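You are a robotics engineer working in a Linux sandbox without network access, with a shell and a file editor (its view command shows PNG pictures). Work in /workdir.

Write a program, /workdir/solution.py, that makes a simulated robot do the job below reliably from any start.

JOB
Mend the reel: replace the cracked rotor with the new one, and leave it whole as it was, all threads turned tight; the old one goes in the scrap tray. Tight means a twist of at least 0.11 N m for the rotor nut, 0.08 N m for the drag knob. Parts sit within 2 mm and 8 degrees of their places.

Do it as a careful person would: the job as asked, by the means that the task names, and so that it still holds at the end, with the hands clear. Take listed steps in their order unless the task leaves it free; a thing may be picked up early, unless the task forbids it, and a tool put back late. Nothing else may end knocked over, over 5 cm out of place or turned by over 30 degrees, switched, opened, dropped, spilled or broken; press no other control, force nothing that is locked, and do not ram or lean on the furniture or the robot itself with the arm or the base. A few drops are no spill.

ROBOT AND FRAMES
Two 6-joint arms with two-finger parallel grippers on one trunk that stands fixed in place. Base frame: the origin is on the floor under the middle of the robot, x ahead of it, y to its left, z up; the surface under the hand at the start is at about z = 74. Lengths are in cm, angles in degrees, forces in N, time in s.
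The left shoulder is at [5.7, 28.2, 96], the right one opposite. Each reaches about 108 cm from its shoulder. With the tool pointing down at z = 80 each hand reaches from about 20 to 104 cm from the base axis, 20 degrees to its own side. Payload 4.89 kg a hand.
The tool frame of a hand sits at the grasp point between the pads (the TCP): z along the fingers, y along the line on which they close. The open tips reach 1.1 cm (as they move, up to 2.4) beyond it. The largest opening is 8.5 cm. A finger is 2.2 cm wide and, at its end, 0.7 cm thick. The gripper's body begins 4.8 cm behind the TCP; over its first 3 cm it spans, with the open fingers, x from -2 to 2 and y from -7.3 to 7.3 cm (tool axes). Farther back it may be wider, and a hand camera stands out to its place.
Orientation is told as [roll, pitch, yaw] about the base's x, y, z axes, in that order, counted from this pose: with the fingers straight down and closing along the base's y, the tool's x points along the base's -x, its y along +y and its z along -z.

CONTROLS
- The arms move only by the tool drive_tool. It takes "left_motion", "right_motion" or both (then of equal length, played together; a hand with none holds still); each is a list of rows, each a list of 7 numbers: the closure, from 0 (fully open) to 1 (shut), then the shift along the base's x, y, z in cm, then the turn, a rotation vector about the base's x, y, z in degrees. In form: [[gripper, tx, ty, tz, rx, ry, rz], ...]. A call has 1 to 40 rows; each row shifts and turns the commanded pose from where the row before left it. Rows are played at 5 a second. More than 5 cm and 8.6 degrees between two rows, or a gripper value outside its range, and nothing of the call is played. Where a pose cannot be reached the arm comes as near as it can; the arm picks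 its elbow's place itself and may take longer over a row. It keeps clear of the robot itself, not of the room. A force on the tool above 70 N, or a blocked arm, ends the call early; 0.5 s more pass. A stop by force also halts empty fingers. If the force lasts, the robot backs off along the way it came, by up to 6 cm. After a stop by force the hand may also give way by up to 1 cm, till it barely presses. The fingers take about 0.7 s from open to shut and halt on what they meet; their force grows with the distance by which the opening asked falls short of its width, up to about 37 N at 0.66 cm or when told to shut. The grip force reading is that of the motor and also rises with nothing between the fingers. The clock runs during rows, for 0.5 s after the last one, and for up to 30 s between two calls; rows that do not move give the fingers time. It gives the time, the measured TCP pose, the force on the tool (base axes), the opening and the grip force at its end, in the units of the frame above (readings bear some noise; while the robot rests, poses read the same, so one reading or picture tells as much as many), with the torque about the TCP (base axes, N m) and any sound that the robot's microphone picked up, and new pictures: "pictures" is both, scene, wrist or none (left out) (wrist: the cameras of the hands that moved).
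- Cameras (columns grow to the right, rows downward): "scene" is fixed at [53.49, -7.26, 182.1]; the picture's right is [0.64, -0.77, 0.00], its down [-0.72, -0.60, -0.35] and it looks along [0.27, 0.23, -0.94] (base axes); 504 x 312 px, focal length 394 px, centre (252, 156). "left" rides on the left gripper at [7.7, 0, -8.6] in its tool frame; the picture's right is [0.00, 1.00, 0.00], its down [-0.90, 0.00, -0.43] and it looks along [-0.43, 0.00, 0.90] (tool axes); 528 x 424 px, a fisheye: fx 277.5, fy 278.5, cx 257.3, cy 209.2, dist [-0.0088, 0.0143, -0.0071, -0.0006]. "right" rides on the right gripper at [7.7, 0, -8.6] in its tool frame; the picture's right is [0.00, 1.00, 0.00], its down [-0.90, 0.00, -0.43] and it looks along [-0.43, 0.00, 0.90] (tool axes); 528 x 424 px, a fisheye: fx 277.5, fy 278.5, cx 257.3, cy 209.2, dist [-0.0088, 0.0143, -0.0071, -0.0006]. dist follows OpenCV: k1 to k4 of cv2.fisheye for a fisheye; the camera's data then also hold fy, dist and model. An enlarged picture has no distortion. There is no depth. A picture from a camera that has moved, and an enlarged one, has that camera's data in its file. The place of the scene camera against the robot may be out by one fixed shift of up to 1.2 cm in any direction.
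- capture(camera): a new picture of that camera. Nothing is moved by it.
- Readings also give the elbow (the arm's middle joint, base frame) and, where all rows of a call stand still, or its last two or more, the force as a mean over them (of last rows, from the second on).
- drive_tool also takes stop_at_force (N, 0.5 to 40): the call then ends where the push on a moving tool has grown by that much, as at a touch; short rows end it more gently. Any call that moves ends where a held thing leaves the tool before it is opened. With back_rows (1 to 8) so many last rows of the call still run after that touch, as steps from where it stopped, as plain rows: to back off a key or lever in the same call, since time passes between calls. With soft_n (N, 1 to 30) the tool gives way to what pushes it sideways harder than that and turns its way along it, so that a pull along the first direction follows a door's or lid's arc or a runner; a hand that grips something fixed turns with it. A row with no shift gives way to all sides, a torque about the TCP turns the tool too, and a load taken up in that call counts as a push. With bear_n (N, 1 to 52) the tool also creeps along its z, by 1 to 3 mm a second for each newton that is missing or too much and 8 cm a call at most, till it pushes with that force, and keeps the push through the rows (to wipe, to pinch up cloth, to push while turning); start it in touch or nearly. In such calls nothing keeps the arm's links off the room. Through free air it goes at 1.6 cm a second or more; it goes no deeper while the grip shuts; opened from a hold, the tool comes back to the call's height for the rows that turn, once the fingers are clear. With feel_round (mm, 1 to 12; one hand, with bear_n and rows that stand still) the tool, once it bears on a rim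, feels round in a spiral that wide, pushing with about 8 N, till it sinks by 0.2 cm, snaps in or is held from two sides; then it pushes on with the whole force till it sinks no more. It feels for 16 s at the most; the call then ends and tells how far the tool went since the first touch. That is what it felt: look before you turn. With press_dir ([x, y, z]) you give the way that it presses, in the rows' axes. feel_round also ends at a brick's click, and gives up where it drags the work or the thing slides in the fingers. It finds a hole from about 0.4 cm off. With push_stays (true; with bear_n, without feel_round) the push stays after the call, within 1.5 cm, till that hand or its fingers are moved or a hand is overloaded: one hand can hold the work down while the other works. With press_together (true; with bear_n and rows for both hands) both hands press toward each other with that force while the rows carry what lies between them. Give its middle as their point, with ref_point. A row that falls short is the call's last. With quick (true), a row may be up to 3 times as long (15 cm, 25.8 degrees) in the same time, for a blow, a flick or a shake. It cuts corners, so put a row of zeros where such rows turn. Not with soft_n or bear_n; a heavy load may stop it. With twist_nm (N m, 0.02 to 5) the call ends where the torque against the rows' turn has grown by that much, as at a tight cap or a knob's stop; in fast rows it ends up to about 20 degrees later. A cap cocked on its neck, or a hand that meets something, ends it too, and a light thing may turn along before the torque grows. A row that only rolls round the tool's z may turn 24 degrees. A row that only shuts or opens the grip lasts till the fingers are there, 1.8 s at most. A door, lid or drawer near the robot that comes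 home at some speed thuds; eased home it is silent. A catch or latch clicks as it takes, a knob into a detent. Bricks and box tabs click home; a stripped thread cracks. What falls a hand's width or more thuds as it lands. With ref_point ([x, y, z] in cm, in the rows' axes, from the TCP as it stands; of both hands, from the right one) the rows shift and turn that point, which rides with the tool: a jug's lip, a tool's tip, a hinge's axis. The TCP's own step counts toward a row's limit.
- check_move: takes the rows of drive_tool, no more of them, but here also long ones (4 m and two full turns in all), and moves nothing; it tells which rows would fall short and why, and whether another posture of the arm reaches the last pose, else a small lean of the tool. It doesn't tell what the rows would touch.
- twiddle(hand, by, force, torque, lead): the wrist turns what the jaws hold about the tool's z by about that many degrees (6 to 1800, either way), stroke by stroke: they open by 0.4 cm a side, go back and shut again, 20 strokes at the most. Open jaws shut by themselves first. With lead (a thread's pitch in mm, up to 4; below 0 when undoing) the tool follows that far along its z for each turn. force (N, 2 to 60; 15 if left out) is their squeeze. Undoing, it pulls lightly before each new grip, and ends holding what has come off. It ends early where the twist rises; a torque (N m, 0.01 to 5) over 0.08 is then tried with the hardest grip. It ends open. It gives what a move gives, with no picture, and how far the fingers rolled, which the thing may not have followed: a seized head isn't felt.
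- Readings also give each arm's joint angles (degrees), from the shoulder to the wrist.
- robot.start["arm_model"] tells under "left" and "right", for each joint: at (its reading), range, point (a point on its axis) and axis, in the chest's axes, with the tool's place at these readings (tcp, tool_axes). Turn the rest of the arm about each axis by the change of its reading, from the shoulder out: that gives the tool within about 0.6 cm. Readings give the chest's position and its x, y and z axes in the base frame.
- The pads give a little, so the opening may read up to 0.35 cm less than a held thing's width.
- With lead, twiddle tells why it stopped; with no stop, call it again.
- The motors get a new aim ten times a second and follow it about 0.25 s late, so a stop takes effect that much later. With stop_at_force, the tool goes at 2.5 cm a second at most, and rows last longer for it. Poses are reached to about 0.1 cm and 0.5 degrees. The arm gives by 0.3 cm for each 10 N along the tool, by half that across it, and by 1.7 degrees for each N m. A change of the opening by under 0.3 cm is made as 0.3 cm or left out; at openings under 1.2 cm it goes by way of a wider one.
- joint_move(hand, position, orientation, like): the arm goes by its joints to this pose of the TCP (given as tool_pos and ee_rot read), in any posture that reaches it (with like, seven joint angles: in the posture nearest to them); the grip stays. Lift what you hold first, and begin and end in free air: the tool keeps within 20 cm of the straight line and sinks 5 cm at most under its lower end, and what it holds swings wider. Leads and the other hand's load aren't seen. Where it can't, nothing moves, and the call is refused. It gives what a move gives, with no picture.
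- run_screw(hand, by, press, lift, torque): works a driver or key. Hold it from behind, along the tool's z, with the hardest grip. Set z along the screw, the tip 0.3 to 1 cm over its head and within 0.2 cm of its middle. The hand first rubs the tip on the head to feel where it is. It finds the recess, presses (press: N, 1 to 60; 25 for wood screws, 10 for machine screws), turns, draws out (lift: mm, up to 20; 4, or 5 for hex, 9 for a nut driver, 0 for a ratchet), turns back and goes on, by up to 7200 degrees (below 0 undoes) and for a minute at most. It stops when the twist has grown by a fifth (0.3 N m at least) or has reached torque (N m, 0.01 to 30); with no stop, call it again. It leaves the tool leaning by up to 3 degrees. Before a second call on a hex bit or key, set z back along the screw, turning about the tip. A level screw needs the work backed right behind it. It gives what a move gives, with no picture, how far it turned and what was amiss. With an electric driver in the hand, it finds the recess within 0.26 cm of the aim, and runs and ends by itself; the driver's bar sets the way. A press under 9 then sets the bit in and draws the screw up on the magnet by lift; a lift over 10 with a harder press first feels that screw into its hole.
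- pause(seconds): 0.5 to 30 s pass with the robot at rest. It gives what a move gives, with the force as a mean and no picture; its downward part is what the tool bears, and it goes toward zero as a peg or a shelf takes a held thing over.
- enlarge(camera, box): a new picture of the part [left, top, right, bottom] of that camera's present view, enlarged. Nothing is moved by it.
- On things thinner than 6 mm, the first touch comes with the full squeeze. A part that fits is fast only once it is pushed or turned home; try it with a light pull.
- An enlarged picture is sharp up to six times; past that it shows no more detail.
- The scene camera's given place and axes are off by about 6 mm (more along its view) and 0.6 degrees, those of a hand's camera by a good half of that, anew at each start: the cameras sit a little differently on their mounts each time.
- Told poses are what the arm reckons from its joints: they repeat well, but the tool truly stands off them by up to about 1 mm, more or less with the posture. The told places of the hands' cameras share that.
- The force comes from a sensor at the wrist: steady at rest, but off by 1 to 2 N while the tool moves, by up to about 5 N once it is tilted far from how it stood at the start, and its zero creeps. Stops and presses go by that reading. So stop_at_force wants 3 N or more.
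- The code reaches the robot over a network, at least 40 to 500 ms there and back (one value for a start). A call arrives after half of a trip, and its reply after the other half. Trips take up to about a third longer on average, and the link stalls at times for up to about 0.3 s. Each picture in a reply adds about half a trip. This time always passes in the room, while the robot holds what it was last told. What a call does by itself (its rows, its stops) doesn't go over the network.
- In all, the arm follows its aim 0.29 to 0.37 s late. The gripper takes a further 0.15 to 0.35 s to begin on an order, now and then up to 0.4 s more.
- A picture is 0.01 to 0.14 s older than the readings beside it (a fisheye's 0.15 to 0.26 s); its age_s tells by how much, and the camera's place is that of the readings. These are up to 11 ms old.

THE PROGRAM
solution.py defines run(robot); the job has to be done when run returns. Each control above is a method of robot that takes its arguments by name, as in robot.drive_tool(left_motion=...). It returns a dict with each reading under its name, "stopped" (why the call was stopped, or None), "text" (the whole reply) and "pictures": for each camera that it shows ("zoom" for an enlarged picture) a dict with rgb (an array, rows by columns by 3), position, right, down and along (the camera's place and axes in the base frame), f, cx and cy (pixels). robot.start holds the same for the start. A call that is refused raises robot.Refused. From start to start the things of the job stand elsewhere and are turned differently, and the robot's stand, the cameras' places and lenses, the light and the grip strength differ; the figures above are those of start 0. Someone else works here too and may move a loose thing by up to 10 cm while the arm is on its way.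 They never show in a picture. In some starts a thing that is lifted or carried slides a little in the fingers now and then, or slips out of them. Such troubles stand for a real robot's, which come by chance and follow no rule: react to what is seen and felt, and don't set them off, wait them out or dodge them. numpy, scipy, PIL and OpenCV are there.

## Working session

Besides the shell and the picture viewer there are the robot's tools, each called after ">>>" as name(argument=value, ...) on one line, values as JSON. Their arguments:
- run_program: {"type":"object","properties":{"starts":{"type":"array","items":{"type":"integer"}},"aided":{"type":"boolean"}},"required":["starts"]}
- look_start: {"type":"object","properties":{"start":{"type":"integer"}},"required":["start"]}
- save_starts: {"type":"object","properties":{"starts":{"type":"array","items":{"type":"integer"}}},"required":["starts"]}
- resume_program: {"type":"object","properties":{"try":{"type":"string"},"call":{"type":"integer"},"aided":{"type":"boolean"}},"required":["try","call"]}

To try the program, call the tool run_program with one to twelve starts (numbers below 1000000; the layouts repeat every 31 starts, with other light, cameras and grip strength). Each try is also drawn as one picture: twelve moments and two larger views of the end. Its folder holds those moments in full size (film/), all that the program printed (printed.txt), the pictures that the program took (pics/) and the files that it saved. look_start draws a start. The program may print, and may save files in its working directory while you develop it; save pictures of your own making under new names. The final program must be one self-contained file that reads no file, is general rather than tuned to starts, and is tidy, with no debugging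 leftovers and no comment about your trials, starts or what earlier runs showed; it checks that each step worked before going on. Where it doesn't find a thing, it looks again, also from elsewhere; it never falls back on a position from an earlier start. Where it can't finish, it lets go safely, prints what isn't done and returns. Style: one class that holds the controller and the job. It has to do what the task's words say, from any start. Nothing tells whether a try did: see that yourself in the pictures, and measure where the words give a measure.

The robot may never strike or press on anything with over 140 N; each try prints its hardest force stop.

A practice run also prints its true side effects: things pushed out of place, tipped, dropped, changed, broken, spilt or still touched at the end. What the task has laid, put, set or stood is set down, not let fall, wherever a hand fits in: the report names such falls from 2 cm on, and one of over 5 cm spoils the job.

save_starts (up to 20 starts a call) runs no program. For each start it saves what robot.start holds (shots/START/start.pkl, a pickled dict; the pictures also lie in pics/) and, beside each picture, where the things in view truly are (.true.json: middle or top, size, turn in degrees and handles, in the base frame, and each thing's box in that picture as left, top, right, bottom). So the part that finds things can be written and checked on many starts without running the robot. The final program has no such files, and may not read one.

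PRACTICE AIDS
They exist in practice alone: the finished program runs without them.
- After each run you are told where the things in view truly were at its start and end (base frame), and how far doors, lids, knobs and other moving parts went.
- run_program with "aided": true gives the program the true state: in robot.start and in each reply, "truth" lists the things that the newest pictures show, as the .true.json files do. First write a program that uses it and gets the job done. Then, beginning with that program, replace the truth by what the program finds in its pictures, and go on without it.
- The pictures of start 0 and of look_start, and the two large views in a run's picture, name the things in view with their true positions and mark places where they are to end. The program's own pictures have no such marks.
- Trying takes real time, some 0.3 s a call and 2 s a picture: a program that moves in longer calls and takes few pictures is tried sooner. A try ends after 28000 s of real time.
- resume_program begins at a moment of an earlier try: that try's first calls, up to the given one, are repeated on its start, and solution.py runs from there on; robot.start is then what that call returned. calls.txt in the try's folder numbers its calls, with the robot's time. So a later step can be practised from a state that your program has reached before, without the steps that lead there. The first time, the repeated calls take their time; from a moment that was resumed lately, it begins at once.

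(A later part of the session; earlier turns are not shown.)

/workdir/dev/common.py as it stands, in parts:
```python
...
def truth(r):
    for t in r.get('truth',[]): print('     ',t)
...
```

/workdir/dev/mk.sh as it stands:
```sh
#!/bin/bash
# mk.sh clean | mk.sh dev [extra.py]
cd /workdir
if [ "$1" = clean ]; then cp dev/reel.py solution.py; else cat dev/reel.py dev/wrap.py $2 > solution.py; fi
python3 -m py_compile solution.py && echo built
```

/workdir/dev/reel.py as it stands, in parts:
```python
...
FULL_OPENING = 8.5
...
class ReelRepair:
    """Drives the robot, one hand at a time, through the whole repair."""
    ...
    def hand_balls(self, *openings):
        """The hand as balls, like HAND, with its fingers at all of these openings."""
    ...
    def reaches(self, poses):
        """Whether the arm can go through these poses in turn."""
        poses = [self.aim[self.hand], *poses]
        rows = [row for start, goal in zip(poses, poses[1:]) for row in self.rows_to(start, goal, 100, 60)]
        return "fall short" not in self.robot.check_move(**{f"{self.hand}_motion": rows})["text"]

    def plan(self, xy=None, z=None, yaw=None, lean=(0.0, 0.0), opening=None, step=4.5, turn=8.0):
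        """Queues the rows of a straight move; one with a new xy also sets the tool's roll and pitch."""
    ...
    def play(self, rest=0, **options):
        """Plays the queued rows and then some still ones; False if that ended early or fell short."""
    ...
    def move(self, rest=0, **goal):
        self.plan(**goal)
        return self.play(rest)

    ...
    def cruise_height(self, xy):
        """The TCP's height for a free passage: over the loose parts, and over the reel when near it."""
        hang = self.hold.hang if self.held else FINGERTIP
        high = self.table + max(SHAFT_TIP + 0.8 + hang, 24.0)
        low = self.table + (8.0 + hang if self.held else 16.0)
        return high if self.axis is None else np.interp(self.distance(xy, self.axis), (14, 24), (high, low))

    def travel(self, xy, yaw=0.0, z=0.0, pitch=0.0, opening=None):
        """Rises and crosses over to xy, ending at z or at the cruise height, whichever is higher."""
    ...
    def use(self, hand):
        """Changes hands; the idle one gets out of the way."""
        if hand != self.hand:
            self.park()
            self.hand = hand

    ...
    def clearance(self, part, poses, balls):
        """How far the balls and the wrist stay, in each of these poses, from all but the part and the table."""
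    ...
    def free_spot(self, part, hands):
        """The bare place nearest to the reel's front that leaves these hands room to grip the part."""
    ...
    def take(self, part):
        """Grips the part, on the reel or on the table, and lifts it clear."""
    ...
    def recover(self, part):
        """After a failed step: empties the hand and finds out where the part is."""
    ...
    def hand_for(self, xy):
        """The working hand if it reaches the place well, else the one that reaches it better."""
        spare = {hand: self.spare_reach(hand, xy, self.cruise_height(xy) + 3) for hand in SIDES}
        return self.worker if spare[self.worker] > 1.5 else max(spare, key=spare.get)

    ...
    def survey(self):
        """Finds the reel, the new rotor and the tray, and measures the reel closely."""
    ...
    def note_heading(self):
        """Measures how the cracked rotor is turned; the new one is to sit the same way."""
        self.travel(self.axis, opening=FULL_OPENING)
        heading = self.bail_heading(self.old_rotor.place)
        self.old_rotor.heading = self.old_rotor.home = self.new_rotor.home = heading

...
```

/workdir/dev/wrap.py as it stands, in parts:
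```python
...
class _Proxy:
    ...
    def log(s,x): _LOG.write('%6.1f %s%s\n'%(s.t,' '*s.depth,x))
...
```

```bash
cd /workdir/dev; cat > x5.py <<'E'
class _Cap(Exception): pass
def _truth(job,part):
    return job.robot.truth.get({'new rotor':'rotor'}.get(part.name,part.name))
def _tumble(job,part,rng):
    xy=job.free_spot(part,{job.hand})
    for _ in range(8):
        th=rng.uniform(60,95); yaw=rng.uniform(-50,50)
        z=job.table+max(10*np.sin(np.radians(th+8))-24.2*np.cos(np.radians(th+8))+9,9)
        poses=[np.r_[xy,max(z,job.cruise_height(xy)),0,0,yaw],np.r_[xy,z,0,-th,yaw],np.r_[xy,z,0,-th-8,yaw]]
        if job.clearance(part,poses,job.hand_balls(8.5)).min()>1 and job.reaches(poses): break
    else: th=40; yaw=0; z=job.table+14
    if job.travel(xy,yaw,z=z):
        job.plan(xy,z,lean=(0,-th))
        if job.play():
            job.plan(xy,lean=(0,-th-8),opening=FULL_OPENING,turn=3); job.play(rest=3)
        job.held=None
        job.move(xy=xy,z=job.table+22)
def MAIN(job):
    P=job.robot; rng=np.random.default_rng(int(abs(P.start['left_tool_pos'][0])*1000)+SEED)
    job.survey(); limit=[1e9]; f=ReelRepair.examine
    def capped(self,*a):
        if P.t>limit[0]: raise _Cap()
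        return f(self,*a)
    ReelRepair.examine=capped
    for part in (*job.stack,job.old_rotor,job.new_rotor):
        if P.t>TOTAL: break
        t0=P.t; res='ok'
        try:
            if part.name=='spool spacer': job.note_heading()
            job.use(job.worker if part.on_reel else job.hand_for(part.place))
            if job.take(part): _tumble(job,part,rng)
            t0=P.t; limit[0]=t0+260; P.log(f'TUMBLED {part.name}')
            job.recover(part)
        except _Cap: res='cap'
        except Exception as e: P.log(_tb.format_exc()); job.rows=[]; res=repr(e)
        t=_truth(job,part); msg=f"RESULT {part.name}: {res} {P.t-t0:.0f}s tilt {t and t['tilt']} at {t and t['centre']}"
        P.log(msg); print(msg)
SEED,TOTAL=0,900
E
cp reel.py bak/reel_017.py; ./mk.sh dev dev/x5.py
```

```text
built
```

>>> run_program(starts=[1,3,8,10,12,16], aided=true)

```text
start 1: the program ran to its end; ended at 839 s after 392 calls; force stops 0; side effects: none; picture: runs/017_start1/film.png
truly, at the start (base frame, cm): rotor middle [79.3, 48.2, 77.1], turned 159.0 degrees; spool middle [82.0, 15.0, 89.2], turned -90.0 degrees; drag knob middle [82.0, 15.0, 93.7], turned -90.0 degrees; cracked rotor middle [80.7, 15.0, 86.3], turned -90.0 degrees; scrap top [81.2, -18.8, 74.4], turned -123.0 degrees
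truly, at the end (base frame, cm): rotor middle [79.2, 48.2, 77.1], turned 163.0 degrees; click wheel middle [70.4, 12.0, 74.4], turned -107.0 degrees; spool spacer middle [67.6, 21.9, 74.5], turned -92.0 degrees; spool middle [59.5, 28.6, 76.8], turned -1.0 degrees; rotor nut middle [56.1, 13.5, 74.5], turned -80.0 degrees; drag knob middle [61.2, 6.3, 75.2], turned -9.0 degrees; cracked rotor middle [47.8, 16.5, 77.1], turned -64.0 degrees; scrap top [81.2, -18.8, 74.4], turned -123.0 degrees
RESULT drag knob: ok 123s tilt 0 at [61.2, 6.3, 75.2]
RESULT spool: cap 270s tilt 0 at [54.5, 15.2, 77.1]
RESULT spool spacer: AttributeError("'types.SimpleNamespace' object has no attribute 'name'") 15s tilt 0 at [67.6, 21.9, 74.5]
RESULT click wheel: AttributeError("'types.SimpleNamespace' object has no attribute 'name'") 31s tilt 180 at [70.4, 12.0, 74.4]
RESULT rotor nut: AttributeError("'types.SimpleNamespace' object has no attribute 'name'") 14s tilt 0 at [56.1, 13.5, 74.5]
RESULT cracked rotor: ok 14s tilt 0 at [47.8, 16.5, 77.1]
RESULT new rotor: ok 14s tilt 0 at [79.2, 48.2, 77.1]
sim time 839.0 calls 392

start 3: the program ran to its end; ended at 988 s after 452 calls; force stops 1, the hardest at 248 N; side effects: none; picture: runs/017_start3/film.png
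truly, at the start (base frame, cm): rotor middle [85.1, 26.4, 77.1], turned 82.0 degrees; spool middle [82.0, -5.0, 89.2], turned -90.0 degrees; drag knob middle [82.0, -5.0, 93.7], turned -90.0 degrees; cracked rotor middle [80.7, -5.0, 86.3], turned -90.0 degrees; scrap top [83.1, -25.9, 74.4], turned -114.0 degrees
truly, at the end (base frame, cm): 
RESULT drag knob: ok 17s tilt 0 at [53.9, -10.0, 75.2]
RESULT spool: cap 329s tilt 0 at [63.1, -3.3, 77.1]
RESULT spool spacer: AttributeError("'types.SimpleNamespace' object has no attribute 'name'") 72s tilt 0 at [60.7, -3.7, 74.5]
RESULT click wheel: AttributeError("'types.SimpleNamespace' object has no attribute 'name'") 17s tilt 180 at [63.7, 2.5, 74.4]
RESULT rotor nut: AttributeError("'types.SimpleNamespace' object has no attribute 'name'") 17s tilt 0 at [82.0, -5.0, 87.7]
RESULT cracked rotor: ok 6s tilt 0 at [80.7, -5.0, 86.3]
RESULT new rotor: ok 130s tilt 0 at [85.1, 26.4, 77.1]
sim time 987.7 calls 452

start 8: the program ran to its end; ended at 879 s after 410 calls; force stops 0; side effects: rl rotor old was dropped, not set down; picture: runs/017_start8/film.png
truly, at the start (base frame, cm): rotor middle [70.5, 26.2, 77.1], turned -163.0 degrees; spool middle [87.0, 15.0, 89.2], turned -90.0 degrees; drag knob middle [87.0, 15.0, 93.7], turned -90.0 degrees; cracked rotor middle [85.7, 15.0, 86.3], turned -90.0 degrees; scrap top [80.3, -4.6, 74.4], turned -53.0 degrees
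truly, at the end (base frame, cm): 
RESULT drag knob: ok 70s tilt 0 at [65.6, 11.2, 75.2]
RESULT spool: cap 260s tilt 90 at [58.7, 0.8, 76.8]
RESULT spool spacer: AttributeError("'types.SimpleNamespace' object has no attribute 'name'") 16s tilt 1 at [87.0, 15.0, 89.9]
RESULT click wheel: AttributeError("'types.SimpleNamespace' object has no attribute 'name'") 100s tilt 90 at [57.5, 17.3, 75.2]
RESULT rotor nut: AttributeError("'types.SimpleNamespace' object has no attribute 'name'") 16s tilt 0 at [87.0, 15.0, 87.7]
RESULT cracked rotor: ok 16s tilt 0 at [85.7, 15.0, 86.3]
RESULT new rotor: ok 16s tilt 0 at [70.5, 26.2, 77.1]
sim time 878.9 calls 410

start 10: the program ran to its end; ended at 1085 s after 526 calls; force stops 2, the hardest at 270 N; side effects: none; picture: runs/017_start10/film.png
truly, at the start (base frame, cm): rotor middle [64.7, 21.8, 77.1], turned 79.0 degrees; spool middle [82.0, 5.0, 89.2], turned -90.0 degrees; drag knob middle [82.0, 5.0, 93.7], turned -90.0 degrees; cracked rotor middle [80.7, 5.0, 86.3], turned -90.0 degrees; scrap top [76.5, -26.3, 74.4], turned -110.0 degrees
truly, at the end (base frame, cm): rotor middle [51.1, 23.8, 77.1], turned -132.0 degrees; click wheel middle [68.8, -10.7, 74.4], turned -128.0 degrees; spool spacer middle [62.9, 4.3, 74.5], turned -7.0 degrees; spool middle [75.4, -24.1, 76.7], turned 145.0 degrees; rotor nut middle [60.2, -2.2, 74.5], turned -80.0 degrees; drag knob middle [55.0, 10.6, 75.2], turned -119.0 degrees; cracked rotor middle [59.3, -10.9, 77.1], turned 130.0 degrees; scrap top [83.9, -31.7, 74.4], turned -108.0 degrees
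RESULT drag knob: ok 16s tilt 0 at [55.4, 9.7, 75.2]
RESULT spool: ok 162s tilt 0 at [49.5, 0.0, 77.1]
RESULT spool spacer: AttributeError("'types.SimpleNamespace' object has no attribute 'name'") 92s tilt 180 at [62.9, 4.3, 74.5]
RESULT click wheel: AttributeError("'types.SimpleNamespace' object has no attribute 'name'") 17s tilt 180 at [68.8, -10.7, 74.4]
RESULT rotor nut: AttributeError("'types.SimpleNamespace' object has no attribute 'name'") 16s tilt 180 at [60.2, -2.2, 74.5]
RESULT cracked rotor: ok 87s tilt 0 at [59.3, -10.9, 77.1]
RESULT new rotor: cap 310s tilt 66 at [65.6, 24.5, 76.7]
sim time 1085.4 calls 526

start 12: the program ran to its end; ended at 895 s after 440 calls; force stops 0; side effects: none; picture: runs/017_start12/film.png
truly, at the start (base frame, cm): rotor middle [71.3, 0.8, 77.1], turned 110.0 degrees; spool middle [82.0, 5.0, 89.2], turned -90.0 degrees; drag knob middle [82.0, 5.0, 93.7], turned -90.0 degrees; cracked rotor middle [80.7, 5.0, 86.3], turned -90.0 degrees; scrap top [73.0, -21.4, 74.4], turned -125.0 degrees
truly, at the end (base frame, cm): rotor middle [73.7, -1.7, 77.1], turned 34.0 degrees; click wheel middle [72.5, 9.3, 74.4], turned -99.0 degrees; spool spacer middle [76.0, 13.3, 74.8], turned -69.0 degrees; spool middle [55.3, 1.7, 76.8], turned -2.0 degrees; rotor nut middle [61.2, 11.8, 74.5], turned -153.0 degrees; drag knob middle [46.4, 10.3, 75.2], turned -109.0 degrees; cracked rotor middle [63.4, 20.2, 77.1], turned -132.0 degrees; scrap top [73.0, -21.4, 74.4], turned -125.0 degrees; scrap tray middle [73.0, -21.4, 75.5], turned -125.0 degrees; leaflet middle [105.0, -1.7, 87.3], turned -95.0 degrees
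RESULT drag knob: ok 14s tilt 0 at [46.4, 10.3, 75.2]
RESULT spool: cap 269s tilt 0 at [57.4, 16.3, 77.1]
RESULT spool spacer: RuntimeError("the spool spacer lies where the hand can't take it") 69s tilt 90 at [76.0, 13.3, 74.8]
RESULT click wheel: AttributeError("'types.SimpleNamespace' object has no attribute 'name'") 15s tilt 180 at [72.5, 9.3, 74.4]
RESULT rotor nut: AttributeError("'types.SimpleNamespace' object has no attribute 'name'") 15s tilt 180 at [61.2, 11.8, 74.5]
RESULT cracked rotor: ok 145s tilt 0 at [63.4, 20.2, 77.1]
RESULT new rotor: ok 15s tilt 0 at [73.7, -1.7, 77.1]
sim time 894.6 calls 440

start 16: the program ran to its end; ended at 1168 s after 590 calls; force stops 0; side effects: none; picture: runs/017_start16/film.png
truly, at the start (base frame, cm): rotor middle [76.6, 23.1, 77.1], turned -87.0 degrees; spool middle [82.0, 5.0, 89.2], turned -90.0 degrees; drag knob middle [82.0, 5.0, 93.7], turned -90.0 degrees; cracked rotor middle [80.7, 5.0, 86.3], turned -90.0 degrees; scrap top [85.4, -24.1, 74.4], turned -71.0 degrees
truly, at the end (base frame, cm): rotor middle [63.6, 19.5, 77.4], turned -14.0 degrees; click wheel middle [64.5, 2.7, 74.4], turned -109.0 degrees; spool spacer middle [73.0, -2.1, 74.5], turned -2.0 degrees; spool middle [50.7, 7.2, 76.7], turned 1.0 degrees; rotor nut middle [55.6, -2.2, 74.5], turned -91.0 degrees; drag knob middle [62.0, 6.1, 75.2], turned -1.0 degrees; cracked rotor middle [65.6, -9.3, 77.1], turned 118.0 degrees; scrap top [85.4, -24.1, 74.4], turned -71.0 degrees
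RESULT drag knob: ok 67s tilt 0 at [62.0, 6.1, 75.2]
RESULT spool: cap 268s tilt 0 at [56.7, -3.7, 77.1]
RESULT spool spacer: AttributeError("'types.SimpleNamespace' object has no attribute 'name'") 15s tilt 0 at [62.0, -0.4, 74.5]
RESULT click wheel: AttributeError("'types.SimpleNamespace' object has no attribute 'name'") 15s tilt 180 at [63.6, 0.8, 74.4]
RESULT rotor nut: AttributeError("'types.SimpleNamespace' object has no attribute 'name'") 14s tilt 180 at [55.7, -2.2, 74.5]
RESULT cracked rotor: ok 145s tilt 0 at [65.6, -9.3, 77.1]
RESULT new rotor: cap 279s tilt 98 at [63.6, 19.5, 77.4]
sim time 1167.0 calls 590
```

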